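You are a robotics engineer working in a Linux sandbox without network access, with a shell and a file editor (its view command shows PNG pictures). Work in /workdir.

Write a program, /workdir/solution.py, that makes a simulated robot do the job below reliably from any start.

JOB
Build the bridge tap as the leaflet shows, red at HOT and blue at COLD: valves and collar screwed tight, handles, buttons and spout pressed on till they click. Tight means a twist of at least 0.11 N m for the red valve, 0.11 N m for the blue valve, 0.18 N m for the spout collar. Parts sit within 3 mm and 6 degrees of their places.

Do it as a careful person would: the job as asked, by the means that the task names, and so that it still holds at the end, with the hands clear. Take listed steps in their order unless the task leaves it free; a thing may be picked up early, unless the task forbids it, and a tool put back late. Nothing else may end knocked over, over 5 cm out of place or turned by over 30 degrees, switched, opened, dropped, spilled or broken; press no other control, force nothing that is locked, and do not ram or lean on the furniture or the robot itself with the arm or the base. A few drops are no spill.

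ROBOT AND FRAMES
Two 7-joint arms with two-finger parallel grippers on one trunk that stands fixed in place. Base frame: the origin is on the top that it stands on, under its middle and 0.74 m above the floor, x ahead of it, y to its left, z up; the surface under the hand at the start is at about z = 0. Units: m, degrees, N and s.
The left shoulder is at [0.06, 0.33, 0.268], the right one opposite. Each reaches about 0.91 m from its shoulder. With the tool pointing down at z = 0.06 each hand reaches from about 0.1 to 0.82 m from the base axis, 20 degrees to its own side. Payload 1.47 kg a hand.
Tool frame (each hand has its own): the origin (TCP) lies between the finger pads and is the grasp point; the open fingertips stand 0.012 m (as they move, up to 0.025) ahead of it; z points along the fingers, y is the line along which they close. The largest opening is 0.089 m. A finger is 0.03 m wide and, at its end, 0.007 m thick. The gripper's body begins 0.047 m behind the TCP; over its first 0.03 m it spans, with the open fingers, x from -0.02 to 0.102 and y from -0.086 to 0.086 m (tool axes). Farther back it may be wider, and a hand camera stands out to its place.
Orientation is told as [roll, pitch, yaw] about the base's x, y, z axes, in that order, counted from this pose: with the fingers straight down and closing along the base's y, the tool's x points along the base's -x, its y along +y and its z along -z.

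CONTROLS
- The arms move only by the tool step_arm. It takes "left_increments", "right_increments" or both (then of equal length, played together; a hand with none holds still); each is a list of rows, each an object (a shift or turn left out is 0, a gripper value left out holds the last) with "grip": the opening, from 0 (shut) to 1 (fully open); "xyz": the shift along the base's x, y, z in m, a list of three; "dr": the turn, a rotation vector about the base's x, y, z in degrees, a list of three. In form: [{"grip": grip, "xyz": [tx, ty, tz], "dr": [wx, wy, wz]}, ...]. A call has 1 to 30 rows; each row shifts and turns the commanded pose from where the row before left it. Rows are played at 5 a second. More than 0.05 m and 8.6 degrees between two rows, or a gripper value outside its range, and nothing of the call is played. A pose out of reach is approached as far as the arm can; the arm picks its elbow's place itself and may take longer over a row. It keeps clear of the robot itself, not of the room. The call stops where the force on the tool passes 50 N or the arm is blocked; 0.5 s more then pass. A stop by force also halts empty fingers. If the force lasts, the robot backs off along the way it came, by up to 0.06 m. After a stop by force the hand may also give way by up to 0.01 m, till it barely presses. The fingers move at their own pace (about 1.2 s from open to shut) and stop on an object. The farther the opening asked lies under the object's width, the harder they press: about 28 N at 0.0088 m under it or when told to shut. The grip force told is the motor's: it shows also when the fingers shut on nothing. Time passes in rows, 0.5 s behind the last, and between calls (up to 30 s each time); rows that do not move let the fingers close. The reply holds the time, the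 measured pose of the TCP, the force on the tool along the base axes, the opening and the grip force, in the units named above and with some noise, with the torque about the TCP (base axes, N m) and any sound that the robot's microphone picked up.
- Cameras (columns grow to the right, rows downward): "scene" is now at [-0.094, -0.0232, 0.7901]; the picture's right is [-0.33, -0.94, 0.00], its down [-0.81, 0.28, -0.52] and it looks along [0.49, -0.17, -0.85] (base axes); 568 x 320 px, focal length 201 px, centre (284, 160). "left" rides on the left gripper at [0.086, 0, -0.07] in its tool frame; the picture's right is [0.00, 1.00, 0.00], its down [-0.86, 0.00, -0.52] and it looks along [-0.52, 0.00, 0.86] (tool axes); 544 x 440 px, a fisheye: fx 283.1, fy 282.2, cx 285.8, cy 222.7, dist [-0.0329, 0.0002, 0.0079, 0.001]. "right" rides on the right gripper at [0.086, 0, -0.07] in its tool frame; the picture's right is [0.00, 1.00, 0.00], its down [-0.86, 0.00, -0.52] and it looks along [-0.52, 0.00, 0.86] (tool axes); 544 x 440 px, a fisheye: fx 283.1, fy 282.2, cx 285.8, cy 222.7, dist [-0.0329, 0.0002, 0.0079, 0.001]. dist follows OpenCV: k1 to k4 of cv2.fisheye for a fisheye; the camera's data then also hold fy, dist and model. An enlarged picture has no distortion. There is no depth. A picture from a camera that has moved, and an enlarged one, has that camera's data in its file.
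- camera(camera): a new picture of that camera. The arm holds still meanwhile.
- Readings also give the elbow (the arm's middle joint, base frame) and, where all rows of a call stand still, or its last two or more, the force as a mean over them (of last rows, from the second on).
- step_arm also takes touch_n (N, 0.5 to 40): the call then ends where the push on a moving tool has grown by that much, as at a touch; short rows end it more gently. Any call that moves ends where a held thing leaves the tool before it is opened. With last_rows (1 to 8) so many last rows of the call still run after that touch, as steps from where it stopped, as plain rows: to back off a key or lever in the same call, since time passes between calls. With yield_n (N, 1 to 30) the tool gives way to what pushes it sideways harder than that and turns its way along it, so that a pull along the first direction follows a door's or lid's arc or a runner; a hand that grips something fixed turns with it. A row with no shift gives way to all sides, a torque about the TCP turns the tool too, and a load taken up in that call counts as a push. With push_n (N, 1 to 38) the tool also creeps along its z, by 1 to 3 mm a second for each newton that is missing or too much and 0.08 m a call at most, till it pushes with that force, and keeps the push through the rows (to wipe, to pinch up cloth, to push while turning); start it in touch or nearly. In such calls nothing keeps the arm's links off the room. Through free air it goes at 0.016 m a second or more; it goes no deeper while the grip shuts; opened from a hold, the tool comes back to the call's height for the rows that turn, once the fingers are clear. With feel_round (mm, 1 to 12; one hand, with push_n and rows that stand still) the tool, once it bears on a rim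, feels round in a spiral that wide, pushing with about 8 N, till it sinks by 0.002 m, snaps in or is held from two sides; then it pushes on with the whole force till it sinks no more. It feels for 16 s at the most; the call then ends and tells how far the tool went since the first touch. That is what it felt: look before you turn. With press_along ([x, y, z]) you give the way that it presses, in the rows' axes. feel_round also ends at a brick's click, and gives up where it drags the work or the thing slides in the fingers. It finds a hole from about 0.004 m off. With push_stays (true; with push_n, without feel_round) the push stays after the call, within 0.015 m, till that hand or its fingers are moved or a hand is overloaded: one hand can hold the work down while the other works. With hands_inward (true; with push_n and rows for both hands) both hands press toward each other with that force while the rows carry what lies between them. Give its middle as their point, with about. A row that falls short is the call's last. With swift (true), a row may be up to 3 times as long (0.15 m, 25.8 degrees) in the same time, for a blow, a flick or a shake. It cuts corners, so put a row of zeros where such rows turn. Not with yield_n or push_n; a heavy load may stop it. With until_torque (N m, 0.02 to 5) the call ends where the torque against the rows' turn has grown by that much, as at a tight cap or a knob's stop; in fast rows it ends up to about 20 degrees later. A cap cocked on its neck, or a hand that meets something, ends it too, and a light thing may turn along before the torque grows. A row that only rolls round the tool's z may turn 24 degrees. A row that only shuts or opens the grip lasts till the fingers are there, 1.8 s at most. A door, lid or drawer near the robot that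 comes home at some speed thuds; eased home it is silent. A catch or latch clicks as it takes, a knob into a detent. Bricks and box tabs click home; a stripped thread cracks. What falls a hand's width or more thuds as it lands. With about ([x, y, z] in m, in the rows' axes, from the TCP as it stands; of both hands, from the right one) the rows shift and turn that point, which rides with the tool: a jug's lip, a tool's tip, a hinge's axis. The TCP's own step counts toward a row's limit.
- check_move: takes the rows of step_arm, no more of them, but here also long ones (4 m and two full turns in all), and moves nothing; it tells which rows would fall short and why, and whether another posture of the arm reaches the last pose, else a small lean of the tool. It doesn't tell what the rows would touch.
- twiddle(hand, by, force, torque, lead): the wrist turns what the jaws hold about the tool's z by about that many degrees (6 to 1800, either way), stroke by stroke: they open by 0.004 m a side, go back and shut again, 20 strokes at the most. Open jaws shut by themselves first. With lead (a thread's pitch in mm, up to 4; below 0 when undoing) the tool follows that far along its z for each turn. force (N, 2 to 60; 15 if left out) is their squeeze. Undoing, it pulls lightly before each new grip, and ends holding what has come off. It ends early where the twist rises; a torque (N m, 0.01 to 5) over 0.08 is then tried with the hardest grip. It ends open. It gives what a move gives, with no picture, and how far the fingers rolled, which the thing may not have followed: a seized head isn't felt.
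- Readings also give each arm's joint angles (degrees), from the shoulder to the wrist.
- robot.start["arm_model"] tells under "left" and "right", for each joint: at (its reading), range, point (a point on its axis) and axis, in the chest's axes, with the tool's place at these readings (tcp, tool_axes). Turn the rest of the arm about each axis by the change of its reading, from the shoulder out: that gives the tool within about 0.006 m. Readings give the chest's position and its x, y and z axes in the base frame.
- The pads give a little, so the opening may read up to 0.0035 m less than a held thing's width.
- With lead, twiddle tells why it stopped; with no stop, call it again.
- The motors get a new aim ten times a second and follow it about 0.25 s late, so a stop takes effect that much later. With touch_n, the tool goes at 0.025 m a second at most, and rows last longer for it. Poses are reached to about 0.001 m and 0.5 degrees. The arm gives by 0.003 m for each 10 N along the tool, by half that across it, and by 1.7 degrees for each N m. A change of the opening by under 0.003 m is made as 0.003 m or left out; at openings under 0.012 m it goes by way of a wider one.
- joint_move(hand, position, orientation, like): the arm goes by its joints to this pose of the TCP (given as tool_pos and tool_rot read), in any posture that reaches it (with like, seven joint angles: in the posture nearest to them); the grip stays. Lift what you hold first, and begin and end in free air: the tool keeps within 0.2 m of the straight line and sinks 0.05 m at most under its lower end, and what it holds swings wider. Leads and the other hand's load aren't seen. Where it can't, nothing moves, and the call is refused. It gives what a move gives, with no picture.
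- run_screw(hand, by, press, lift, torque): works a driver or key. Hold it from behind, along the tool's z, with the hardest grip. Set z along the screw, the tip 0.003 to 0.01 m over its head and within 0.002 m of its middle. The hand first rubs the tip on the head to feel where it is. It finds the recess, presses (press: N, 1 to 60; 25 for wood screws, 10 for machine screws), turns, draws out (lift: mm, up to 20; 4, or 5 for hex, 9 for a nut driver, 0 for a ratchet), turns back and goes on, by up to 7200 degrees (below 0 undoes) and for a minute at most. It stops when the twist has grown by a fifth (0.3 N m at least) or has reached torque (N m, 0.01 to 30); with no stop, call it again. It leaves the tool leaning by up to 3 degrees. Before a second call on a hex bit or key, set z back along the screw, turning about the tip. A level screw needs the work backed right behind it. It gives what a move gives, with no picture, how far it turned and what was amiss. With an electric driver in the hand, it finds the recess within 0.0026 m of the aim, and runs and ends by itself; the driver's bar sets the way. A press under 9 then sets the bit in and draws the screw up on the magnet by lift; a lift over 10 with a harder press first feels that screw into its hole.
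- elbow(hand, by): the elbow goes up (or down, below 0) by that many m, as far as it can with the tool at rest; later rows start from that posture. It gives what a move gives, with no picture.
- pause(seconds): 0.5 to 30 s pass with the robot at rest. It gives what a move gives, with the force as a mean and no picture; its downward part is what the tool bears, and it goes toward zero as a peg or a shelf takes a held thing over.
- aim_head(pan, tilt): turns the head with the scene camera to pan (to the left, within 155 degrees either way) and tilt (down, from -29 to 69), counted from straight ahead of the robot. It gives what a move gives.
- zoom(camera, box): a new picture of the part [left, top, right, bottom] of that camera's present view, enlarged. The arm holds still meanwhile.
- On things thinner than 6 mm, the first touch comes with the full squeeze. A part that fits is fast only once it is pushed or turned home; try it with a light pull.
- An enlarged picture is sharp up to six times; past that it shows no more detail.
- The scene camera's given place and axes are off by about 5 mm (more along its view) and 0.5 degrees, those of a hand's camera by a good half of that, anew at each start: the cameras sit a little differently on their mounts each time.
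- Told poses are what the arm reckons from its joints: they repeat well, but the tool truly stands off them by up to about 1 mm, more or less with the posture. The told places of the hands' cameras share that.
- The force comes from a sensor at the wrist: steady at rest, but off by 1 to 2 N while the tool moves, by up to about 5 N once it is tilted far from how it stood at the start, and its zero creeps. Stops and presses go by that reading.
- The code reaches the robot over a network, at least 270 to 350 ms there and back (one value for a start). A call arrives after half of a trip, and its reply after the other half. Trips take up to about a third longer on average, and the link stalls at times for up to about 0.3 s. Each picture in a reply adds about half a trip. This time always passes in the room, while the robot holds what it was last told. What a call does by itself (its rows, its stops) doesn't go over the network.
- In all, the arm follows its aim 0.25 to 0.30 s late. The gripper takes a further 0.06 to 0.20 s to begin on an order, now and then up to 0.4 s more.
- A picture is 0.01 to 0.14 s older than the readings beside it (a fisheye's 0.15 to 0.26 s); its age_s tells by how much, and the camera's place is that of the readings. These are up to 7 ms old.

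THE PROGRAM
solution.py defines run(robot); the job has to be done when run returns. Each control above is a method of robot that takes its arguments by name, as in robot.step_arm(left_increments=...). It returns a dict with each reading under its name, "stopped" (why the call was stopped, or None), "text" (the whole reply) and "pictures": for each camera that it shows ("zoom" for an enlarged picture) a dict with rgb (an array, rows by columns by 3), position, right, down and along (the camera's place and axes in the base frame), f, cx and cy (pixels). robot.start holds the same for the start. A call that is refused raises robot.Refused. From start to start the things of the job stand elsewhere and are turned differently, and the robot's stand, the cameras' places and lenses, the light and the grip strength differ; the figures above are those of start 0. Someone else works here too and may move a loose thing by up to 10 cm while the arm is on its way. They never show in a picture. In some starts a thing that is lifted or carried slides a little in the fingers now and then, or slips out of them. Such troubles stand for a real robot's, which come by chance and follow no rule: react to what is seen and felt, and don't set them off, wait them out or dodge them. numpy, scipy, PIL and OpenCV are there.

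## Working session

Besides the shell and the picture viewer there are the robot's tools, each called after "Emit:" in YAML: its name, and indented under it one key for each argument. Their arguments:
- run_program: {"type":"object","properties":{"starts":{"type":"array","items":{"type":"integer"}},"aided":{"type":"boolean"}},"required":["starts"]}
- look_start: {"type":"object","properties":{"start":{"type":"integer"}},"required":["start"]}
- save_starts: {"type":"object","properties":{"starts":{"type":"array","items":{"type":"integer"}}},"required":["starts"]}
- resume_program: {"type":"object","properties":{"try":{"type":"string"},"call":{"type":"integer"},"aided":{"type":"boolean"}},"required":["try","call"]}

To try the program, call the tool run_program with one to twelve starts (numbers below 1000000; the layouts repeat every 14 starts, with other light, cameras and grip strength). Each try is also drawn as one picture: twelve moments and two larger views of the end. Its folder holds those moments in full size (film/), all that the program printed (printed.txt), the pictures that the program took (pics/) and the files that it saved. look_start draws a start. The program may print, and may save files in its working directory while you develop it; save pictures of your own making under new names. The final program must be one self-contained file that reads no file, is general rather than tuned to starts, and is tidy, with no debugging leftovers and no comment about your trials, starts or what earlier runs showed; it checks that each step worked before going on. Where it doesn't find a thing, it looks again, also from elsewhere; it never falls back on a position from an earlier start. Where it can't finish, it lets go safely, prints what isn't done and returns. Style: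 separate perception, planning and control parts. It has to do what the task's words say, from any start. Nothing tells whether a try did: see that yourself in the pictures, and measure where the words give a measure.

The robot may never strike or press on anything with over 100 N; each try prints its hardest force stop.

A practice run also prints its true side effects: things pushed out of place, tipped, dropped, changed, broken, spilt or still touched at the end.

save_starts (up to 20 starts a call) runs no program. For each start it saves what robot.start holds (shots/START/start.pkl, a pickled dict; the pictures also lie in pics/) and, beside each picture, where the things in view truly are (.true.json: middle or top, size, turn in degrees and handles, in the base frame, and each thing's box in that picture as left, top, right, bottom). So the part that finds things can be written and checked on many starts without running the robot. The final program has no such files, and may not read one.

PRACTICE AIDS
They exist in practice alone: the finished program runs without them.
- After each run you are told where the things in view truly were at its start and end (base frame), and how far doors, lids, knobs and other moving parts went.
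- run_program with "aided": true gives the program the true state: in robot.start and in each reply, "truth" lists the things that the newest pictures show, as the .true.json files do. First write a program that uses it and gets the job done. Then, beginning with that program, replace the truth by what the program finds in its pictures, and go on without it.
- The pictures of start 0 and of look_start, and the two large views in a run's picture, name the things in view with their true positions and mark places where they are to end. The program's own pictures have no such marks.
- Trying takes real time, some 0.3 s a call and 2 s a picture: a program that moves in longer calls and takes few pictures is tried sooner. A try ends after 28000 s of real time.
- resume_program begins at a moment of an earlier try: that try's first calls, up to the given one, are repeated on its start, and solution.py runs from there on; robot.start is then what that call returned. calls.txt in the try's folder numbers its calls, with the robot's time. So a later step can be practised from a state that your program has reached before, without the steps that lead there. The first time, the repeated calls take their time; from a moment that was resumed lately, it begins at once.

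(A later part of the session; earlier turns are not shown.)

```bash
cd /workdir && cat src/a_head.py src/b_parts.py src/b_room.py
```

```text
"""Builds the bridge tap: valves, shrouds, handles, buttons, bush, collar, spout.

The file has five parts: geometry, perception, planning, control and the job.
Lengths are in metres unless a name says otherwise; poses are 4 x 4 matrices.
"""
import collections
import contextlib
import functools
import itertools
import warnings
from dataclasses import dataclass

import cv2
import numpy as np
from scipy.sparse.csgraph import dijkstra
from scipy.spatial import ConvexHull
from scipy.spatial.distance import cdist
from scipy.spatial.transform import Rotation

MM = 0.001
UP = np.array([0.0, 0.0, 1.0])
TOOL_DOWN = np.diag([-1.0, 1.0, -1.0])
HANDS = ("left", "right")
COLOURS = ("table", "copper", "wood", "brass", "red", "blue", "white", "paper", "dark")


class Trouble(Exception):
    """A step did not work; the text says why."""


class NoWay(Trouble):
    """No move was found that gets a hand to where it should go."""


class Refusal(Trouble):
    """The robot would not do a move."""


# ======================================================================
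# GEOMETRY
# ======================================================================

def unit(v):
    v = np.asarray(v, float)
    return v / np.maximum(np.linalg.norm(v, axis=-1, keepdims=True), 1e-12)


def pose(position=(0, 0, 0), axes=None):
    T = np.eye(4)
    T[:3, 3] = position
    if axes is not None:
        T[:3, :3] = axes
    return T


def spin(axis, degrees):
    """The rotation matrix of a turn about an axis."""
    return Rotation.from_rotvec(unit(axis) * np.radians(degrees)).as_matrix()


def turned(axis, degrees):
    return pose(axes=spin(axis, degrees))


def inverse(T):
    return pose(-T[:3, :3].T @ T[:3, 3], T[:3, :3].T)


def apply(T, points):
    """Points carried by one pose, or by each of many."""
    if T.ndim == 3:
        return points @ T[:, :3, :3].transpose(0, 2, 1) + T[:, None, :3, 3]
    return np.asarray(points, float) @ T[:3, :3].T + T[:3, 3]


def shifted(T, shift):
    return pose(T[:3, 3] + shift, T[:3, :3])


def raised(T, height):
    return shifted(T, UP * height)


def nudged(T, step):
    """T shifted by step[:3] and turned about its own origin by the rotation vector step[3:]; or by many steps."""
    moved = np.tile(T, step.shape[:-1] + (1, 1))
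    moved[..., :3, :3] = Rotation.from_rotvec(step[..., 3:]).as_matrix() @ T[:3, :3]
    moved[..., :3, 3] += step[..., :3]
    return moved


def difference(goal, T):
    """The step with which nudged takes T to goal."""
    turn = Rotation.from_matrix(goal[:3, :3] @ T[:3, :3].T).as_rotvec()
    return np.r_[goal[:3, 3] - T[:3, 3], turn]


def axes_from(z, x):
    """Right-handed axes with this z and with x as near to the given one as can be."""
    z = unit(z)
    y = unit(np.cross(z, x))
    return np.column_stack([np.cross(y, z), y, z])


def level(degrees):
    """The level direction with this compass angle."""
    return np.array([np.cos(np.radians(degrees)), np.sin(np.radians(degrees)), 0.0])


def heading(v):
    return np.degrees(np.arctan2(v[1], v[0]))


def angle(a, b):
    return np.degrees(np.arccos(np.clip(unit(a) @ unit(b), -1, 1)))


def wrap(degrees, period=360.0):
    return (degrees + period / 2) % period - period / 2


def apart(a, b):
    """The level distance between two points."""
    return float(np.hypot(a[0] - b[0], a[1] - b[1]))


class Lathe:
    """A body turned about z. Profiles are (radius, height) pairs in mm, from the foot up.

    A smooth one runs on into its neighbours and has no rims.
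    """

    def __init__(self, outer, bore=None, sides=48, place=None, colour="copper", smooth=False):
        self.outer = np.array(outer, float) * MM
        solid = [(0, outer[0][1]), (0, outer[-1][1])]
        self.bore = np.array(bore or solid, float) * MM
        self.sides, self.colour, self.smooth = sides, colour, smooth
        self.place = np.eye(4) if place is None else place

    def rings(self, profile):
        a = np.arange(self.sides) * 2 * np.pi / self.sides
        return np.array([np.c_[r * np.cos(a), r * np.sin(a), np.full(self.sides, z)] for r, z in profile])

    def edges(self):
        """Both ends of each edge and the normals of the two faces that meet there."""
        profile = np.vstack([self.outer, self.bore[::-1]])
        rings = self.rings(profile)
        above, beside = np.roll(rings, -1, 0), np.roll(rings, -1, 1)
        faces = unit(np.cross(np.roll(above, -1, 1) - rings, above - beside))
        round_ = profile[:, 0] > 0
        steep = (np.abs(np.roll(profile[:, 1], -1) - profile[:, 1]) > 1e-5) & round_
        hoops = [a[round_ & (not self.smooth)].reshape(-1, 3) for a in (rings, beside, faces, np.roll(faces, 1, 0))]
        seams = [a[steep].reshape(-1, 3) for a in (rings, above, faces, np.roll(faces, 1, 1))]
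        return [np.vstack(pair) for pair in zip(hoops, seams)]

    def holds(self, p, skin):
        r = np.hypot(p[..., 0], p[..., 1])
        z = p[..., 2]
        inner = np.interp(z, self.bore[:, 1], self.bore[:, 0])
        return ((z > self.outer[0, 1] + skin) & (z < self.outer[-1, 1] - skin)
                & (r < np.interp(z, self.outer[:, 1], self.outer[:, 0]) - skin)
                & ((r > inner + skin) | (inner == 0)))

    def hides(self, points, eye):
        """Which points this piece hides from an eye; all in the piece's own frame."""
        low, high = self.outer[[0, -1], 1]
        rays, towards = unit(eye - points), UP * (low + high) / 2 - points
        nearest = (towards * rays).sum(1)
        inside = self.outer[:, 0].max() ** 2 + (high - low) ** 2 / 4 - (towards ** 2).sum(1) + nearest ** 2
        half = np.sqrt(np.maximum(inside, 0))
        first, last = np.maximum(nearest - half, 0.0005), np.minimum(nearest + half, np.linalg.norm(eye - points, axis=1))
        met = last > first
        depth = first[met, None] + (last - first)[met, None] * np.linspace(0, 1, 28) ** 1.5
        met[met] = self.holds(points[met, None] + rays[met, None] * depth[..., None], 0.0003).any(1)
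        return met

    def lumps(self):
        """Point sets whose convex hulls make up the body."""
        rings = self.rings(self.outer)[:, ::max(1, self.sides // 24)]
        return [rings[i:i + 2].reshape(-1, 3) for i in range(len(rings) - 1)]

    def block(self):
        """The pose, half sizes and corner radius of a rounded box around the body."""
        low, high = self.outer[[0, -1], 1]
        return self.place @ pose(UP * (low + high) / 2), (0, 0, (high - low) / 2), self.outer[:, 0].max()


class Prism:
    """A convex outline (anticlockwise, mm) drawn out along z between two heights."""

    def __init__(self, outline, low, high, place=None, colour="wood"):
        self.outline = np.array(outline, float) * MM
        self.low, self.high = min(low, high) * MM, max(low, high) * MM
        side = unit(np.roll(self.outline, -1, 0) - self.outline)
        self.normals = np.c_[side[:, 1], -side[:, 0], np.zeros(len(side))]
        self.faces = np.vstack([self.normals, UP, -UP])
        self.bounds = np.r_[(self.outline * self.normals[:, :2]).sum(1), self.high, -self.low]
        self.place = np.eye(4) if place is None else place
        self.colour = colour

    def ring(self, z):
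        return np.c_[self.outline, np.full(len(self.outline), z)]

    def edges(self):
        foot, top, up = self.ring(self.low), self.ring(self.high), np.tile(UP, (len(self.outline), 1))
        return [np.vstack(column) for column in zip(
            (foot, np.roll(foot, -1, 0), self.normals, -up), (top, np.roll(top, -1, 0), self.normals, up),
            (foot, top, self.normals, np.roll(self.normals, 1, 0)))]

    def holds(self, p, skin):
        return (p @ self.faces.T < self.bounds - skin).all(-1)

    def hides(self, points, eye):
        rate = (eye - points) @ self.faces.T + 1e-12
        share = (self.bounds - 0.0003 - points @ self.faces.T) / rate
        return np.where(rate < 0, share, 0).max(1, initial=0) < np.where(rate > 0, share, 1).min(1, initial=1)

    def lumps(self):
        return [np.vstack([self.ring(self.low), self.ring(self.high)])]

    def block(self):
        low, high = np.r_[self.outline.min(0), self.low], np.r_[self.outline.max(0), self.high]
        return self.place @ pose((low + high) / 2), (high - low) / 2, 0.0


def rectangle(x0, x1, y0, y1, corner=0.0):
    """The outline of a rectangle, with rounded corners if a radius is given."""
    centres = ((x1 - corner, y1 - corner), (x0 + corner, y1 - corner),
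               (x0 + corner, y0 + corner), (x1 - corner, y0 + corner))
    return [(x, y) + corner * level(90 * k + a)[:2]
            for k, (x, y) in enumerate(centres) for a in ((0, 30, 60, 90) if corner else (0,))]


class Shape:
    """A rigid thing made of pieces, with sample points along all of its edges."""

    def __init__(self, pieces, spacing=0.0015):
        self.pieces = pieces
        rows = []
        for piece in pieces:
            start, end, left, right = piece.edges()
            count = np.maximum(1, (np.linalg.norm(end - start, axis=1) / spacing + 0.13).astype(int))
            edge = np.repeat(np.arange(len(count)), count)
            along = np.concatenate([(np.arange(n) + 0.5) / n for n in count])[:, None]
            axes = piece.place[:3, :3].T
            rows.append((apply(piece.place, start[edge] * (1 - along) + end[edge] * along),
                         unit(end - start)[edge] @ axes, left[edge] @ axes, right[edge] @ axes))
        self.points, self.tangents, self.left, self.right = (np.concatenate(column) for column in zip(*rows))
        self.sharp = (self.left * self.right).sum(1) < np.cos(np.radians(38))
        self.lumps = [(apply(p.place, lump), p.colour) for p in pieces for lump in p.lumps()]
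        self.colours = sorted({piece.colour for piece in pieces})
        self.blocks = [piece.block() for piece in pieces]
        self.cloud = np.vstack([lump for lump, _ in self.lumps])
        self.middle = (self.cloud.min(0) + self.cloud.max(0)) / 2
        self.radius = np.linalg.norm(self.cloud - self.middle, axis=1).max()

    def skin(self):
        """Points spread over the surface, their normals and colours, and the area that each stands for."""
        hulls = [(ConvexHull(lump, qhull_options="QJ"), colour) for lump, colour in self.lumps]
        corners = np.vstack([hull.points[hull.simplices] for hull, _ in hulls])
        normals = np.vstack([hull.equations[:, :3] for hull, _ in hulls])
        colours = np.concatenate([np.full(len(hull.simplices), COLOURS.index(c)) for hull, c in hulls])
        areas = np.linalg.norm(np.cross(corners[:, 1] - corners[:, 0], corners[:, 2] - corners[:, 0]), axis=1) / 2
        face = np.searchsorted(np.cumsum(areas), (np.arange(8000) + 0.5) / 8000 * areas.sum())
        points = np.einsum("nk,nki->ni", np.random.default_rng(0).dirichlet((1, 1, 1), len(face)), corners[face])
        true = np.flatnonzero(self.holds(points - 0.0005 * normals[face], 0)
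                              & ~self.holds(points + 0.0005 * normals[face], 0))
        kept = true[np.linspace(0, len(true) - 1, 840).astype(int)]
        return points[kept], normals[face[kept]], colours[face[kept]], areas.sum() * len(true) / 8000 / len(kept)

    def holds(self, points, skin):
        """Which points are inside by more than skin."""
        return np.any([piece.holds(apply(inverse(piece.place), points), skin) for piece in self.pieces], axis=0)

    def hides(self, points, eye):
        """Which points this shape hides from an eye; all in the shape's own frame."""
        hidden = np.zeros(len(points), bool)
        near = np.linalg.norm(np.cross(self.middle - points, unit(eye - points)), axis=1) < self.radius
        for piece in self.pieces if near.any() else ():
            into, rest = inverse(piece.place), near & ~hidden
            hidden[rest] = piece.hides(apply(into, points[rest]), apply(into, eye))
        return hidden


def fingertip(gap):
    """How far the fingertips stand ahead of the TCP at an opening."""
    return float(np.sqrt(0.055 ** 2 - (gap / 2 - 0.009) ** 2) - 0.0302)


@functools.lru_cache(maxsize=64)
def fingers_shape(gap):
    """The ends of both fingers at an opening, in the tool frame."""
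    half, tip, flat = gap / 2 / MM, fingertip(gap) / MM, turned((1, 0, 0), 90)
    layers = ((rectangle(-14.73, 14.73, tip - 38.5, tip - 1.15, 2.8), 0, 2),
              (rectangle(-16.1, 16.1, tip - 40, tip, 3.9), 2, 6.9),
              (rectangle(-8, 8, tip - 38, tip - 11.5), 6.9, 13.9))
    return Shape([Prism(face, side * (half + inner), side * (half + outer), flat, "dark")
                  for side in (-1, 1) for face, inner, outer in layers], 0.001)


def valve_shape(colour):
    return Shape([Lathe([(7.6, 0), (8.9, 1.4), (8.9, 20)], colour=colour),
                  Lathe([(13.88, 20), (13.88, 30.3)], sides=6, colour="brass"),
                  Lathe([(9.4, 30.3), (9.4, 42)], colour=colour),
                  Lathe([(4, 42), (4, 65), (3, 66)], sides=24, colour="brass")])


def handle_shape():
    ball = [(5.65 * np.cos(a), 24.2 + 5.65 * np.sin(a)) for a in np.radians([-35, -10, 10, 30, 50, 70, 89])]
    arms = [Lathe([(3.6, 9), (3.6, 20)] + ball, sides=24,
                  place=turned(UP, 90 * k) @ pose((0, 0, 0.012), spin((0, 1, 0), 90))) for k in range(4)]
    return Shape([Lathe([(10, 0), (10, 22)], [(6.3, 0), (4.5, 1.8), (4.5, 11), (0, 11), (0, 16), (6.3, 16), (6.3, 20.75), (7.6, 22)])] + arms)


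def button_shape(colour):
    return Shape([Lathe([(5.5, 0), (5.5, 5.6)], colour="brass"),
                  Lathe([(9.2, 5.6), (9.2, 13.6), (7.95, 15.5)], colour=colour)])


def shroud_shape():
    return Shape([Lathe([(19.6, 0), (19.6, 3), (18.5, 5.5), (18.5, 20.8), (16.9, 26), (14, 29.5), (9, 31)],
                        [(4.7, 0), (4.7, 31)])])


def bush_shape():
    return Shape([Lathe([(12.6, 0), (12.6, 15.5), (14.7, 15.5), (14.7, 25)], [(9.3, 0), (9.3, 23.8), (10.5, 25)],
                        colour="white")])


def collar_shape():
    return Shape([Lathe([(20.9, 0), (20.9, 25.3)], [(16.5, 0), (16.5, 19.5), (9.55, 19.5), (9.55, 23.6), (11.2, 25.3)])])


def tube(points, radius):
    """A bent pipe along points given in mm."""
    points = np.array(points, float)
    return [Lathe([(radius, 0), (radius, np.linalg.norm(b - a))], sides=24, smooth=True,
                  place=pose(a * MM, axes_from(b - a, (0, 1, 0)))) for a, b in zip(points, points[1:])]


def spout_shape():
    bow = [(50 - 50 * np.cos(a), 0, 105.5 + 50 * np.sin(a)) for a in np.radians(np.arange(0, 181, 15))]
    return Shape([Lathe([(6.8, 0), (8.7, 2.6), (8.7, 30)], colour="brass"), Lathe([(13.4, 30), (13.4, 34), (11, 46)])]
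                 + tube([(0, 0, 46)] + bow + [(100, 0, 92.5)], 10.95)
                 + [Lathe([(11.8, 78.5), (11.8, 92.5)], place=pose((0.1, 0, 0)))], 0.002)


def tap_shape():
    pieces = [Prism(rectangle(-50, 50, -145, 145), 0, 29.5),
              Lathe([(10.5, 76), (19, 84), (19, 117.4)], [(0, 76), (0, 100), (13, 100), (13, 117.4)]),
              Lathe([(16, 117.4), (16, 129.6)], [(13, 117.4), (13, 128.7), (14.4, 129.6)], colour="brass")]
    for side in (-1, 1):
        foot = pose((0, side * 0.09, 0))
        pieces += [Lathe([(26, 29.5), (26, 31.5), (12.8, 40.5), (12.8, 76)], place=foot),
                   Lathe([(12.8, 76), (20, 84), (20, 115)],
                         [(0, 76), (0, 92), (9.55, 92), (9.55, 113.25), (11.15, 115)], place=foot),
                   Prism(rectangle(-48, -30, -21, 21), 29.4, 29.6, foot, "paper"),
                   Lathe([(10, 18), (10, 72)], sides=24, place=pose((0, 0, 0.094), spin((1, 0, 0), 90 * side)))]
    return Shape(pieces, 0.002)


def leaflet_shape():
    front = pose((-0.0965, 0, 0), spin((0, 1, 0), 29.7))
    return Shape([Prism(rectangle(0, 2, -210, 210), 0, 304, front, "paper"),
                  Prism(rectangle(-95, 97, -210, 210), 0, 2, colour="paper")], 0.005)


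def mast_shape():
    """The robot's own camera mast, in the base frame."""
    lean = pose((-0.005, 0, 0.115), spin((0, 1, 0), -9.8))
    return Shape([Lathe([(54, 0), (54, 70)], colour="dark"), Lathe([(33, 70), (33, 95)], colour="dark"),
                  Prism(rectangle(-118, 71, -33, 33), 93, 119, colour="dark"),
                  Lathe([(23, 0), (23, 600)], place=lean, colour="dark"),
                  Lathe([(80, 590), (80, 740)], place=lean, colour="dark")], 0.02)


def stretch(*corners):
    """Points 1 mm apart along a line through corners given as (x, z) in mm."""
    corners = np.array([(x, 0, z) for x, z in corners], float)
    return np.vstack([np.linspace(a, b, round(np.linalg.norm(b - a)), endpoint=False)
                      for a, b in zip(corners, corners[1:])] + [corners[-1]]) * MM


@dataclass(frozen=True, eq=False)
class Hold:
    """Where the fingers may take a part.

    The pads close on a line and must cover so many of its points; their opening is then between
    least and width. They close along the y of one of the frames, or square to the part's axis if there are none.
    A firm hold lets the part be pressed home in the fingers.
    """
    least: float
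    width: float
    line: np.ndarray
    cover: int
    frames: tuple = ()
    firm: bool = True

    def fits(self, gap):
        """Whether fingers that have shut to this opening hold the part as they should."""
        return self.least - 0.004 < gap < self.width + 0.0025


def about_axis(*turns):
    return tuple(spin(UP, turn) for turn in turns)


@dataclass(eq=False)
class Kind:
    """A sort of thing.

    period is the turn about its axis after which it looks the same (0 if it is round), rests are
    the pairs of tilt (about y) and roll (about its axis) in which it is set out, and falls those
    in which it may lie after a fall. bed is the block that it may stand in; a block's hole is
    where the foot of such a part is.
    """
    name: str
    shape: Shape
    period: float
    holds: tuple = ()
    rests: tuple = ((0, 0),)
    falls: tuple = ()
    count: int = 1
    bed: object = None
    hole: tuple = None

    @property
    def height(self):
        return self.shape.cloud[:, 2].max()


@dataclass(eq=False)
class Thing:
    """A thing at a pose; trust tells how well it was seen there, and is above 1 if beyond doubt."""
    kind: Kind
    place: np.ndarray
    trust: float = 0.0

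    @property
    def screen(self):
        return self.kind.shape, self.place

    @property
    def middle(self):
        return apply(self.place, self.kind.shape.middle)


@dataclass(eq=False)
class Seat:
    """Where a part goes on the tap: side is 1 at HOT, -1 at COLD and 0 between them.

    The heights are those of the part's foot when it is just clear of its seat, when the fingers take
    it no lower, when it rests loosely and when it is home. A screwed part has a pitch and the twist
    that makes it tight.
    """
    kind: Kind
    side: int
    mouth: float
    carried: float
    rest: float
    home: float
    clicks: bool = False
    pitch: float = 0.0
    tight: float = 0.0

    @property
    def name(self):
        return self.kind.name + ("", " at HOT", " at COLD")[self.side]


MAST = mast_shape()
TAP = Kind("tap", tap_shape(), 180)
LEAFLET = Kind("leaflet", leaflet_shape(), 360)
VALVE_BLOCK = Kind("valve block", Shape([Prism(rectangle(-55, 55, -25, 25), 0, 20)], 0.003), 180,
                   hole=(0.028, 0, 0.008))
SPOUT_BLOCK = Kind("spout block", Shape([Prism(rectangle(-60, 60, -35, 35), 0, 40)], 0.003), 180,
                   hole=(0.031, 0, 0.01))
BY_HEXAGON = Hold(0.024, 0.0278, stretch((0, 20.5), (0, 29.5)), 6, about_axis(*range(0, 360, 15)))
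BY_THREAD = Hold(0.0178, 0.0178, stretch((0, 2), (0, 19)), 6)
BY_ENDS = Hold(0.064, 0.067, np.outer((0, 0.066), UP), 2,
               tuple(spin(UP, 30 + turn) @ spin((1, 0, 0), 90 + skew + flip)
                     for turn in (0, 60, 120) for skew in (0, -7, 7, -14, 14, -21, 21) for flip in (0, 180)))
BY_HEAD = Hold(0.019, 0.019, stretch((0, 8), (0, 14)), 4, firm=False)
BY_BALLS = Hold(0.044, 0.0455, stretch((0, 11), (0, 13)), 3, about_axis(45, 135, 225, 315))
BY_TIPS = Hold(0.0597, 0.0597, stretch((0, 11), (0, 13)), 3, about_axis(0, 90, 180, 270))
BY_PIPE = Hold(0.022, 0.022, stretch((0, 45), (0, 110), (3.8, 129), (14.6, 145.4), (31, 156)), 20,
               about_axis(0, 90, 180, 270))
RED_VALVE, BLUE_VALVE = (Kind(f"{colour} valve", valve_shape(colour), 60, (BY_HEXAGON, BY_ENDS, BY_THREAD),
                              rests=((0, 0), (90, 30)), bed=VALVE_BLOCK) for colour in ("red", "blue"))
RED_BUTTON, BLUE_BUTTON = (Kind(f"{colour} index button", button_shape(colour), 0, (BY_HEAD,),
                                falls=((55, 0), (90, 0), (180, 0))) for colour in ("red", "blue"))
SHROUD = Kind("valve shroud", shroud_shape(), 0, (Hold(0.037, 0.0375, stretch((0, 7), (0, 21)), 9),),
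              falls=((93, 0), (180, 0)), count=2)
HANDLE = Kind("cross handle", handle_shape(), 90, (BY_BALLS, BY_TIPS), falls=((180, 0),), count=2)
BUSH = Kind("nylon bush", bush_shape(), 0, (Hold(0.03, 0.03, stretch((0, 16), (0, 25)), 6),),
            falls=((81, 0), (180, 0)))
COLLAR = Kind("spout collar", collar_shape(), 0, (Hold(0.0412, 0.0418, stretch((0, 1), (0, 25)), 12),),
              falls=((90, 0), (180, 0)))
SPOUT = Kind("swan neck spout", spout_shape(), 360, (BY_PIPE,), falls=((90, 90), (90, -90)), bed=SPOUT_BLOCK)
BLOCKS = (SPOUT_BLOCK, VALVE_BLOCK)
PARTS = (SPOUT, RED_VALVE, BLUE_VALVE, HANDLE, COLLAR, SHROUD, BUSH, RED_BUTTON, BLUE_BUTTON)
PILLAR_SPACING = 0.09
LABEL = np.array([-0.039, PILLAR_SPACING, 0.03])

# The steps of the leaflet, in its order.
SEATS = (Seat(RED_VALVE, 1, 0.115, 0.108, 0.101, 0.095, pitch=0.002, tight=0.11),
         Seat(BLUE_VALVE, -1, 0.115, 0.108, 0.101, 0.095, pitch=0.002, tight=0.11),
         Seat(SHROUD, 1, 0.161, 0.116, 0.115, 0.115),
         Seat(SHROUD, -1, 0.161, 0.116, 0.115, 0.115),
         Seat(HANDLE, 1, 0.161, 0.151, 0.151, 0.1498, clicks=True),
         Seat(HANDLE, -1, 0.161, 0.151, 0.151, 0.1498, clicks=True),
         Seat(RED_BUTTON, 1, 0.172, 0.1685, 0.1682, 0.167, clicks=True),
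         Seat(BLUE_BUTTON, -1, 0.172, 0.1685, 0.1682, 0.167, clicks=True),
         Seat(BUSH, 0, 0.1296, 0.119, 0.114, 0.114),
         Seat(COLLAR, 0, 0.139, 0.1245, 0.1245, 0.12, pitch=0.0015, tight=0.18),
         Seat(SPOUT, 0, 0.1453, 0.1165, 0.1165, 0.1155, clicks=True))


class Obstacles:
    """Rounded boxes to keep clear of."""

    def __init__(self, blocks):
        places, halves, corners = (np.array(column) for column in zip(*blocks))
        self.centres, self.axes, self.halves, self.corners = places[:, :3, 3], places[:, :3, :3], halves, corners
        self.radii = np.linalg.norm(halves, axis=1) + corners

    def clearance(self, spheres, far=0.04):
        """How far each sphere is from the nearest box; far at the most."""
        flat = spheres.reshape(-1, 4)
        low, high = (flat[:, :3] - flat[:, 3:]).min(0, initial=9), (flat[:, :3] + flat[:, 3:]).max(0, initial=-9)
        near = np.flatnonzero(np.linalg.norm(np.clip(self.centres, low, high) - self.centres, axis=1) < self.radii + far)
        i, k = np.nonzero(cdist(flat[:, :3], self.centres[near]) < flat[:, 3:] + self.radii[near] + far)
        k = near[k]
        q = np.abs(np.einsum("ni,nij->nj", flat[i, :3] - self.centres[k], self.axes[k])) - self.halves[k]
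        side = np.hypot(*np.maximum(q[:, :2], 0).T) + np.minimum(q[:, :2].max(1), 0) - self.corners[k]
        gap = np.hypot(np.maximum(side, 0), np.maximum(q[:, 2], 0)) + np.minimum(np.maximum(side, q[:, 2]), 0)
        least = np.full(len(flat), far)
        np.minimum.at(least, i, gap - flat[i, 3])
        return least.reshape(spheres.shape[:-1])


class Table:
    """The table top: x runs towards the wall behind it."""

    def __init__(self, place, depth, width):
        self.place, self.half = place, np.array([depth, width]) / 2

    def inside(self, points):
        """How far points are within the table's edges."""
        return (self.half - np.abs(apply(inverse(self.place), points)[..., :2])).min(-1)

    def cells(self, spacing):
        """Points spread evenly over the top."""
        x, y = (np.arange(spacing - half, half - spacing / 2, spacing) for half in self.half)
        return apply(self.place, np.stack(np.meshgrid(x, y, [0.0]), -1).reshape(-1, 3))

    def blocks(self):
        """The top itself, the wall behind it and whatever stands at its ends."""
        x, y = self.half
        return [(self.place @ pose(centre), half, 0.0) for centre, half in (
            ((0, 0, -0.5), (2, 2, 0.5)), ((x + 0.48, 0, 1), (0.5, 2, 1)),
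            ((0, y + 0.55, 0), (2, 0.5, 0.2)), ((0, -y - 0.55, 0), (2, 0.5, 0.2)))]


def blocks_of(things):
    return [(thing.place @ place, half, corner) for thing in things for place, half, corner in thing.kind.shape.blocks]
```

```bash
cd /workdir && cat src/c_vision.py src/d_table.py
```

```text
# ======================================================================
# PERCEPTION
# ======================================================================

# Each colour as a stretch between two pairs of colour ratios, counted from the table's, and its width.
HUES = {"table": ((0, 0), (0.1, 0.07), 0.08), "copper": ((0.12, -0.015), (0.72, 0.215), 0.09),
        "wood": ((0.22, 0.11), (0.42, 0.2), 0.065), "brass": ((0.15, 0.13), (0.4, 0.36), 0.12),
        "red": ((0.75, 0), (1.7, 0.13), 0.17), "blue": ((-0.15, -0.24), (-0.8, -0.52), 0.17),
        "white": ((0.02, -0.08), (0.16, 0), 0.08), "paper": ((0.1, -0.04), (0.24, 0.06), 0.075)}


class View:
    """A picture without distortion, with its camera's pose (x right, y down, z along).

    body holds spheres that covered the robot when it was taken, screens the shapes and poses
    of the fingers in front of the camera, and ground the tone that the table has for this camera.
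    """

    def __init__(self, picture, camera, body=np.zeros((0, 4)), screens=(), ground=None):
        self.rgb, self.camera, self.body, self.screens = picture["rgb"], camera, body, tuple(screens)
        self.f, self.centre = picture["f"], np.array([picture["cx"], picture["cy"]]) - 0.5
        self.size, self.ground, self.slopes = np.array(self.rgb.shape[1::-1]), ground, {}
        self.mast = [(MAST, np.eye(4))] if len(body) else []

    @property
    def eye(self):
        return self.camera[:3, 3]

    def tones(self):
        """Brightness and two colour ratios, on a log scale so that shade matters little."""
        log = cv2.GaussianBlur(np.log(self.rgb.astype(np.float32) + 24), (0, 0), 0.8)
        r, g, b = np.moveaxis(log, 2, 0)
        return np.dstack([(r + g + b) / 3 * 0.6, (r - g) * 1.3, (g - b) * 0.7]).astype(np.float32)

    def likeness(self):
        """For each pixel and each of the colours, how much it looks like it: 0 to 1."""
        light, ratios = self.tones[..., 0] - self.ground[0], self.tones[..., 1:] - self.ground[1:]
        maps = {"dark": np.clip(-(light + 0.45) / 0.15, 0, 1)}
        for colour, (start, end, width) in HUES.items():
            off, run = ratios - np.float32(start), np.float32(end) - np.float32(start)
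            off -= np.clip(off @ run / (run @ run), 0, 1)[..., None] * run
            maps[colour] = 1 / (1 + ((off[..., 0] ** 2 + off[..., 1] ** 2) / width ** 2) ** 2)
        around = cv2.medianBlur(np.uint8(np.clip(light * 100 + 128, 0, 255)), 2 * min(int(0.035 * self.f / self.eye[2]), 120) + 1)
        bright = np.clip((light - (around.astype(np.float32) - 128) / 100 - 0.03) / 0.07, 0, 1)
        maps["table"] = np.maximum(maps["table"] * (1 - 0.8 * bright), 0.5 * maps["dark"])
        for metal in ("copper", "brass"):
            maps[metal] = np.maximum(maps[metal], 0.9 * bright * maps["white"])
        maps["paper"] = np.maximum(maps["paper"], 0.6 * (1 - maps["table"]))
        maps["white"] = np.maximum(maps["white"] * (0.6 + 0.4 * bright) * (1 - maps["dark"]), 0.9 * maps["table"])
        return np.dstack([maps[colour].astype(np.float16) for colour in COLOURS])

    def slope(self, blur):
        """The change of the tones along columns and rows over a distance of so many pixels."""
        blur = float(max(1, round(blur)))
        if blur not in self.slopes:
            soft = cv2.GaussianBlur(self.tones, (0, 0), blur)
            self.slopes[blur] = np.stack([np.float16(a * 2.5 * blur) for a in np.gradient(soft, axis=(1, 0))], 2)
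        return self.slopes[blur]

    def blind(self):
        """Where the robot's arms and its mast are in the picture."""
        rays = self.rays(np.stack(np.meshgrid(*(np.arange(1.5, n, 4) for n in self.size)), -1))
        mask = np.uint8([blocked(self.eye, self.eye + 3 * row, self.body + (0, 0, 0, 0.003)) for row in rays])
        mask = cv2.resize(mask, tuple(self.size), interpolation=cv2.INTER_NEAREST)
        return silhouette(self, MAST, np.eye(4), mask) > 0

    def sees(self, pixels):
        """Which pixels are in the picture and not on the robot."""
        return self.shows(pixels) & ~self.read(self.blind, pixels)

    def commonest_tone(self, pixels):
        tones = self.read(self.tones, pixels[::1 + len(pixels) // 1000])
        alike = cdist(tones * (0.1, 1, 1), tones * (0.1, 1, 1)) < 0.05
        return np.median(tones[alike[alike.sum(1).argmax()]], axis=0)

    def project(self, points):
        p = (np.asarray(points) - self.eye) @ self.camera[:3, :3]
        return self.centre + self.f * p[..., :2] / np.maximum(p[..., 2:], 0.005)

    def rays(self, pixels):
        xy = (np.asarray(pixels, float) - self.centre) / self.f
        return unit(np.concatenate([xy, np.ones_like(xy[..., :1])], -1) @ self.camera[:3, :3].T)

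    def on_level(self, pixels, z):
        """Where these pixels lie if they are at this height."""
        rays = self.rays(pixels)
        return self.eye + rays * (z - self.eye[2]) / np.minimum(rays[..., 2:], -1e-3)

    def shows(self, pixels):
        column, row = pixels[..., 0], pixels[..., 1]
        return (column > 2) & (row > 2) & (column < self.size[0] - 3) & (row < self.size[1] - 3)

    def scale(self, point):
        """Pixels for each metre at this point."""
        return self.f / max((point - self.eye) @ self.camera[:3, 2], 0.02)

    def read(self, image, pixels):
        """The values of an image at the nearest pixels."""
        whole = np.clip(pixels + 0.5, 0, self.size - 1).astype(int)
        values = image[whole[..., 1], whole[..., 0]]
        return np.float32(values) if image.dtype == np.float16 else values

    def sample(self, image, pixels):
        """The values of an image between pixels."""
        pixels = pixels.astype(np.float32)
        return cv2.remap(image, pixels[..., 0], pixels[..., 1], cv2.INTER_LINEAR,
                         borderMode=cv2.BORDER_REPLICATE)


def blocked(eye, points, spheres):
    """Which points one of the spheres hides from an eye."""
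    spheres = spheres[np.linalg.norm(spheres[:, :3] - eye, axis=1) > spheres[:, 3] + 0.012]
    towards, radii, sight = np.float32(spheres[:, :3] - eye), np.float32(spheres[:, 3]), np.float32(points - eye)
    along = np.float32(unit(sight)) @ towards.T
    nearest = np.clip(along, 0, np.linalg.norm(sight, axis=-1, keepdims=True))
    return ((towards ** 2).sum(1) + nearest * (nearest - 2 * along) < radii ** 2).any(-1)


def stitched(views):
    """One view made of several that were taken from one place, with their exposures evened out."""
    first = views[0]
    corners = np.vstack([first.project(view.eye + view.rays([(3, 3), view.size - 4])) for view in views])
    low = np.sort(corners, 0)[len(corners) // 4 - 1]
    size = tuple((np.sort(corners, 0)[-len(corners) // 4] - low).astype(int))
    whole, filled = np.zeros(size[::-1] + (3,), np.float32), np.zeros(size[::-1], bool)
    for view in views:
        ratio = first.f / view.f
        warp = np.c_[np.eye(2) * ratio, first.centre - low - ratio * view.centre]
        part = cv2.warpAffine(view.rgb.astype(np.float32) + 1, warp, size, borderValue=(np.nan,) * 3)
        here = np.isfinite(part).all(2)
        if (here & filled).any():
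            part *= np.median(whole[here & filled] / part[here & filled], axis=0)
        whole[here & ~filled] = part[here & ~filled]
        filled |= here
    cx, cy = first.centre - low + 0.5
    return View({"rgb": whole, "f": first.f, "cx": cx, "cy": cy}, first.camera, first.body, first.screens, first.ground)


def silhouette(view, shape, T, canvas=None, colour=None):
    """Marks the pixels that a shape covers, or its pieces of one colour."""
    canvas = np.zeros(view.rgb.shape[:2], np.uint8) if canvas is None else canvas
    for lump in (apply(T, lump) for lump, its in shape.lumps if colour in (None, its)):
        depth = (lump - view.eye) @ view.camera[:3, 2] - 0.01
        ahead = depth > 0
        if not ahead.any() or np.linalg.norm(lump.mean(0) - view.eye) < np.ptp(lump, axis=0).min() / 2:
            continue
        share = (depth[ahead, None] / (depth[ahead, None] - depth[~ahead]))[..., None]
        cuts = lump[ahead, None] * (1 - share) + lump[~ahead] * share
        corners = view.project(np.vstack([lump[ahead], cuts.reshape(-1, 3)]))
        cv2.fillConvexPoly(canvas, cv2.convexHull((corners * 8).astype(np.int32)), 1, shift=3)
    return canvas


def unhidden(view, points, screens):
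    """Which points the view shows, with neither the robot nor one of these shapes before them."""
    index = np.flatnonzero(view.shows(view.project(points)))
    index = index[~blocked(view.eye, points[index], view.body)]
    for shape, place in (*screens, *view.screens, *view.mast):
        into = inverse(place)
        index = index[~shape.hides(apply(into, points[index]), apply(into, view.eye))]
    return index


class Trace:
    """The edges that a shape at a pose makes in a view, kept in a frame that can then be moved."""

    def __init__(self, view, shape, T, screens=(), frame=None, most=300):
        sight = apply(inverse(T), view.eye) - shape.points
        left, right = (shape.left * sight).sum(1) > 0, (shape.right * sight).sum(1) > 0
        index = np.flatnonzero((left != right) | (shape.sharp & left))
        index = index[view.shows(view.project(apply(T, shape.points[index])))]
        index = index[::1 + len(index) // (2 * most)]
        index = index[unhidden(view, apply(T, shape.points[index]), ((shape, T), *screens))]
        local = np.eye(4) if frame is None else inverse(frame) @ T
        self.view, self.scale = view, view.scale(apply(T, shape.middle))
        self.points, self.tangents = apply(local, shape.points[index]), shape.tangents[index] @ local[:3, :3].T

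    def __len__(self):
        return len(self.points)

    def keep(self, chosen):
        self.points, self.tangents = self.points[chosen], self.tangents[chosen]
        return self

    def pixels(self, T):
        return self.view.project(apply(T, self.points))

    def drawn(self, T):
        """The pixels of the edges and their normals there, for one pose of the frame or for many."""
        pixels = self.pixels(T)
        along = unit(self.view.project(apply(T, self.points + self.tangents * 1e-4)) - pixels)
        return pixels, along[..., ::-1] * (-1, 1)

    def support(self, T, blur):
        """How well the picture's edges, blurred by a length, bear out each point: 0 to 1."""
        pixels, normals = self.drawn(T)
        slope = self.view.read(self.view.slope(blur * self.scale), pixels)
        across = (slope[..., 0, :] * normals[..., :1] + slope[..., 1, :] * normals[..., 1:]) ** 2
        along = (slope[..., 0, :] * normals[..., 1:] - slope[..., 1, :] * normals[..., :1]) ** 2
        return across.sum(-1) / (across.sum(-1) + 4 * along.sum(-1) + 0.01)

    def nearest_edges(self, T, reach):
        """For each point the offset (pixels) of the likeliest edge within reach, and its weight."""
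        pixels, normals = self.drawn(T)
        offsets = np.arange(-np.ceil(reach) - 2, np.ceil(reach) + 3)
        line, along = pixels[:, None] + normals[:, None] * offsets[:, None], normals[:, None, ::-1] * (1, -1)
        tones = sum(self.view.sample(self.view.tones, line + along * s) for s in (-1.2, 0, 1.2)) / 3
        strength = np.linalg.norm(tones[:, 2:] - tones[:, :-2], axis=2)
        before, middle, after = strength[:, :-2], strength[:, 1:-1], strength[:, 2:]
        merit = np.where((middle >= before) & (middle > after), middle / (middle + 0.06), 0)
        best = (merit * np.exp(-0.7 * (offsets[2:-2] / reach) ** 2)).argmax(1)
        a, b, c, merit = (values[np.arange(len(best)), best] for values in (before, middle, after, merit))
        fraction = np.clip(0.5 * (a - c) / np.minimum(a - 2 * b + c, -1e-9), -0.5, 0.5)
        return offsets[2:-2][best] + fraction, np.where(b > 0.018, merit, 0)


def best_supported(traces, poses, blur, penalties=0.0):
    """The one of many poses at which the traces lie best on edges."""
    batches = np.array_split(np.asarray(poses), 1 + len(poses) // 500)
    sums = [sum(trace.support(batch, blur).sum(1) for trace in traces) for batch in batches]
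    return poses[(np.concatenate(sums) - penalties).argmax()]


def fit(traces, place, count, reaches):
    """Moves the traces' frame till they lie on edges; gives its pose and the share of points that do.

    place turns count numbers into a pose; each number is expected to stay within about 1.
    """
    traces, numbers, share = [trace for trace in traces if len(trace)], np.zeros(count), 0.0
    for reach in reaches if traces else ():
        T, rows = place(numbers), []
        moved = [place(numbers + step) for step in np.eye(count) * 0.01]
        for trace in traces:
            span = max(2.0, reach * trace.scale)
            pixels, normals = trace.drawn(T)
            slopes = ((trace.pixels(np.array(moved)) - pixels) * normals).sum(2).T / 0.01
            rows.append((*trace.nearest_edges(T, span), slopes, np.full(len(trace), span / 3)))
        offsets, merits, J, spread = (np.concatenate(column) for column in zip(*rows))
        step = np.zeros(count)
        for _ in range(6):
            weights = merits / (1 + ((offsets - J @ step) / spread) ** 2) ** 2 / (4 * spread) ** 2
            step = np.linalg.solve(J.T * weights @ J + np.eye(count), J.T * weights @ offsets - numbers)
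        numbers = numbers + step
        share = float(np.mean((np.abs(offsets - J @ step) < 1.5 * spread) & (merits > 0.3)))
    return place(numbers), share


def freed(T, shifts=(), turns=(), about=(0, 0, 0)):
    """A place function for fit: T may shift along vectors and turn by rotation vectors (degrees) about a point."""
    steps = np.array([np.r_[v, 0, 0, 0] for v in shifts] + [np.r_[0, 0, 0, np.radians(v)] for v in turns])
    pivot = pose(about)
    return (lambda numbers: nudged(T @ pivot, numbers @ steps) @ inverse(pivot)), len(steps)


def finger_trace(picture, mount, gap):
    """The outline of the fingertips against what is behind them, in the tool frame."""
    view, shape = View(picture, mount), fingers_shape(gap)
    trace = Trace(view, shape, np.eye(4), most=600)
    pixels, normals = trace.drawn(np.eye(4))
    covered = view.read(silhouette(view, shape, np.eye(4)), pixels[:, None] + normals[:, None] * [[-2.5], [2.5]])
    return trace.keep((covered[:, 0] != covered[:, 1]) & (trace.points[:, 2] > fingertip(gap) - 0.024))


def true_mount(mount, shots):
    """Where a camera truly sits on its hand, from pictures of the fingers and their openings."""
    traces, axes = [finger_trace(picture, mount, gap) for picture, gap in shots], mount[:3, :3].T
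    shifts = np.array(list(itertools.product(range(-8, 9), range(-8, 9), range(-18, 19, 2)))) * MM @ axes
    T = best_supported(traces, np.array([pose(shift) for shift in shifts]), 0.0006)
    T, share = fit(traces, *freed(T, axes * 0.004, axes * 0.25, mount[:3, 3]), (0.003, 0.002, 0.001, 0.0006, 0.0004))
    return inverse(T) @ mount, share
def longest_gain(values):
    """The first and last index of the run of values with the greatest sum."""
    sums = np.r_[0, np.cumsum(values)]
    last = int((sums - np.minimum.accumulate(sums)).argmax())
    return int(sums[:last + 1].argmin()), max(last - 1, 0)


def find_table(view, feet):
    """The table top: the rectangle that has the colour seen around the robot's mast, and that its feet stand on."""
    axis = np.arange(-1.5, 1.5, 0.01)
    grid = np.stack(np.meshgrid(axis, axis, [0.0], indexing="ij"), -1)[:, :, 0]
    near = view.project(grid[np.hypot(grid[..., 0] - 0.15, grid[..., 1]) < 0.3])
    tone = view.commonest_tone(near[view.sees(near)])
    alike = np.linalg.norm((view.tones - tone) * (0.1, 1, 1), axis=2) < 0.085
    evidence = np.where(view.blind, 0, np.where(alike, 1, -0.7)).astype(np.float32)

    def best_at(yaw):
        pixels = view.project(grid @ spin(UP, yaw).T)
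        cells = view.sample(evidence, pixels) * view.shows(pixels) - 0.02
        y0, y1 = 120, 180
        for _ in range(3):
            x0, x1 = longest_gain(cells[:, y0:y1 + 1].sum(1))
            y0, y1 = longest_gain(cells[x0:x1 + 1].sum(0))
        return cells[x0:x1 + 1, y0:y1 + 1].sum(), yaw, axis[[x0, y0]], axis[[x1, y1]]

    yaw = max((best_at(yaw) for yaw in range(-45, 45, 3)), key=lambda found: found[0])[1]
    _, yaw, low, high = max((best_at(yaw + d / 2) for d in range(-5, 6)), key=lambda found: found[0])
    if (high - low).min() < 0.3:
        raise Trouble("the table was not found")
    feet = (feet @ spin(UP, yaw))[:, :2]
    low, high = np.minimum(low, feet.min(0) - 0.1), np.maximum(high, feet.max(0) + 0.1)
    centre, (depth, width) = spin(UP, yaw) @ np.r_[(low + high) / 2, 0], high - low + 0.01
    if depth > width:
        yaw, depth, width = yaw + 90, width, depth
    return Table(pose(centre, spin(UP, yaw if level(yaw) @ centre > 0 else yaw + 180)), depth, width)
```

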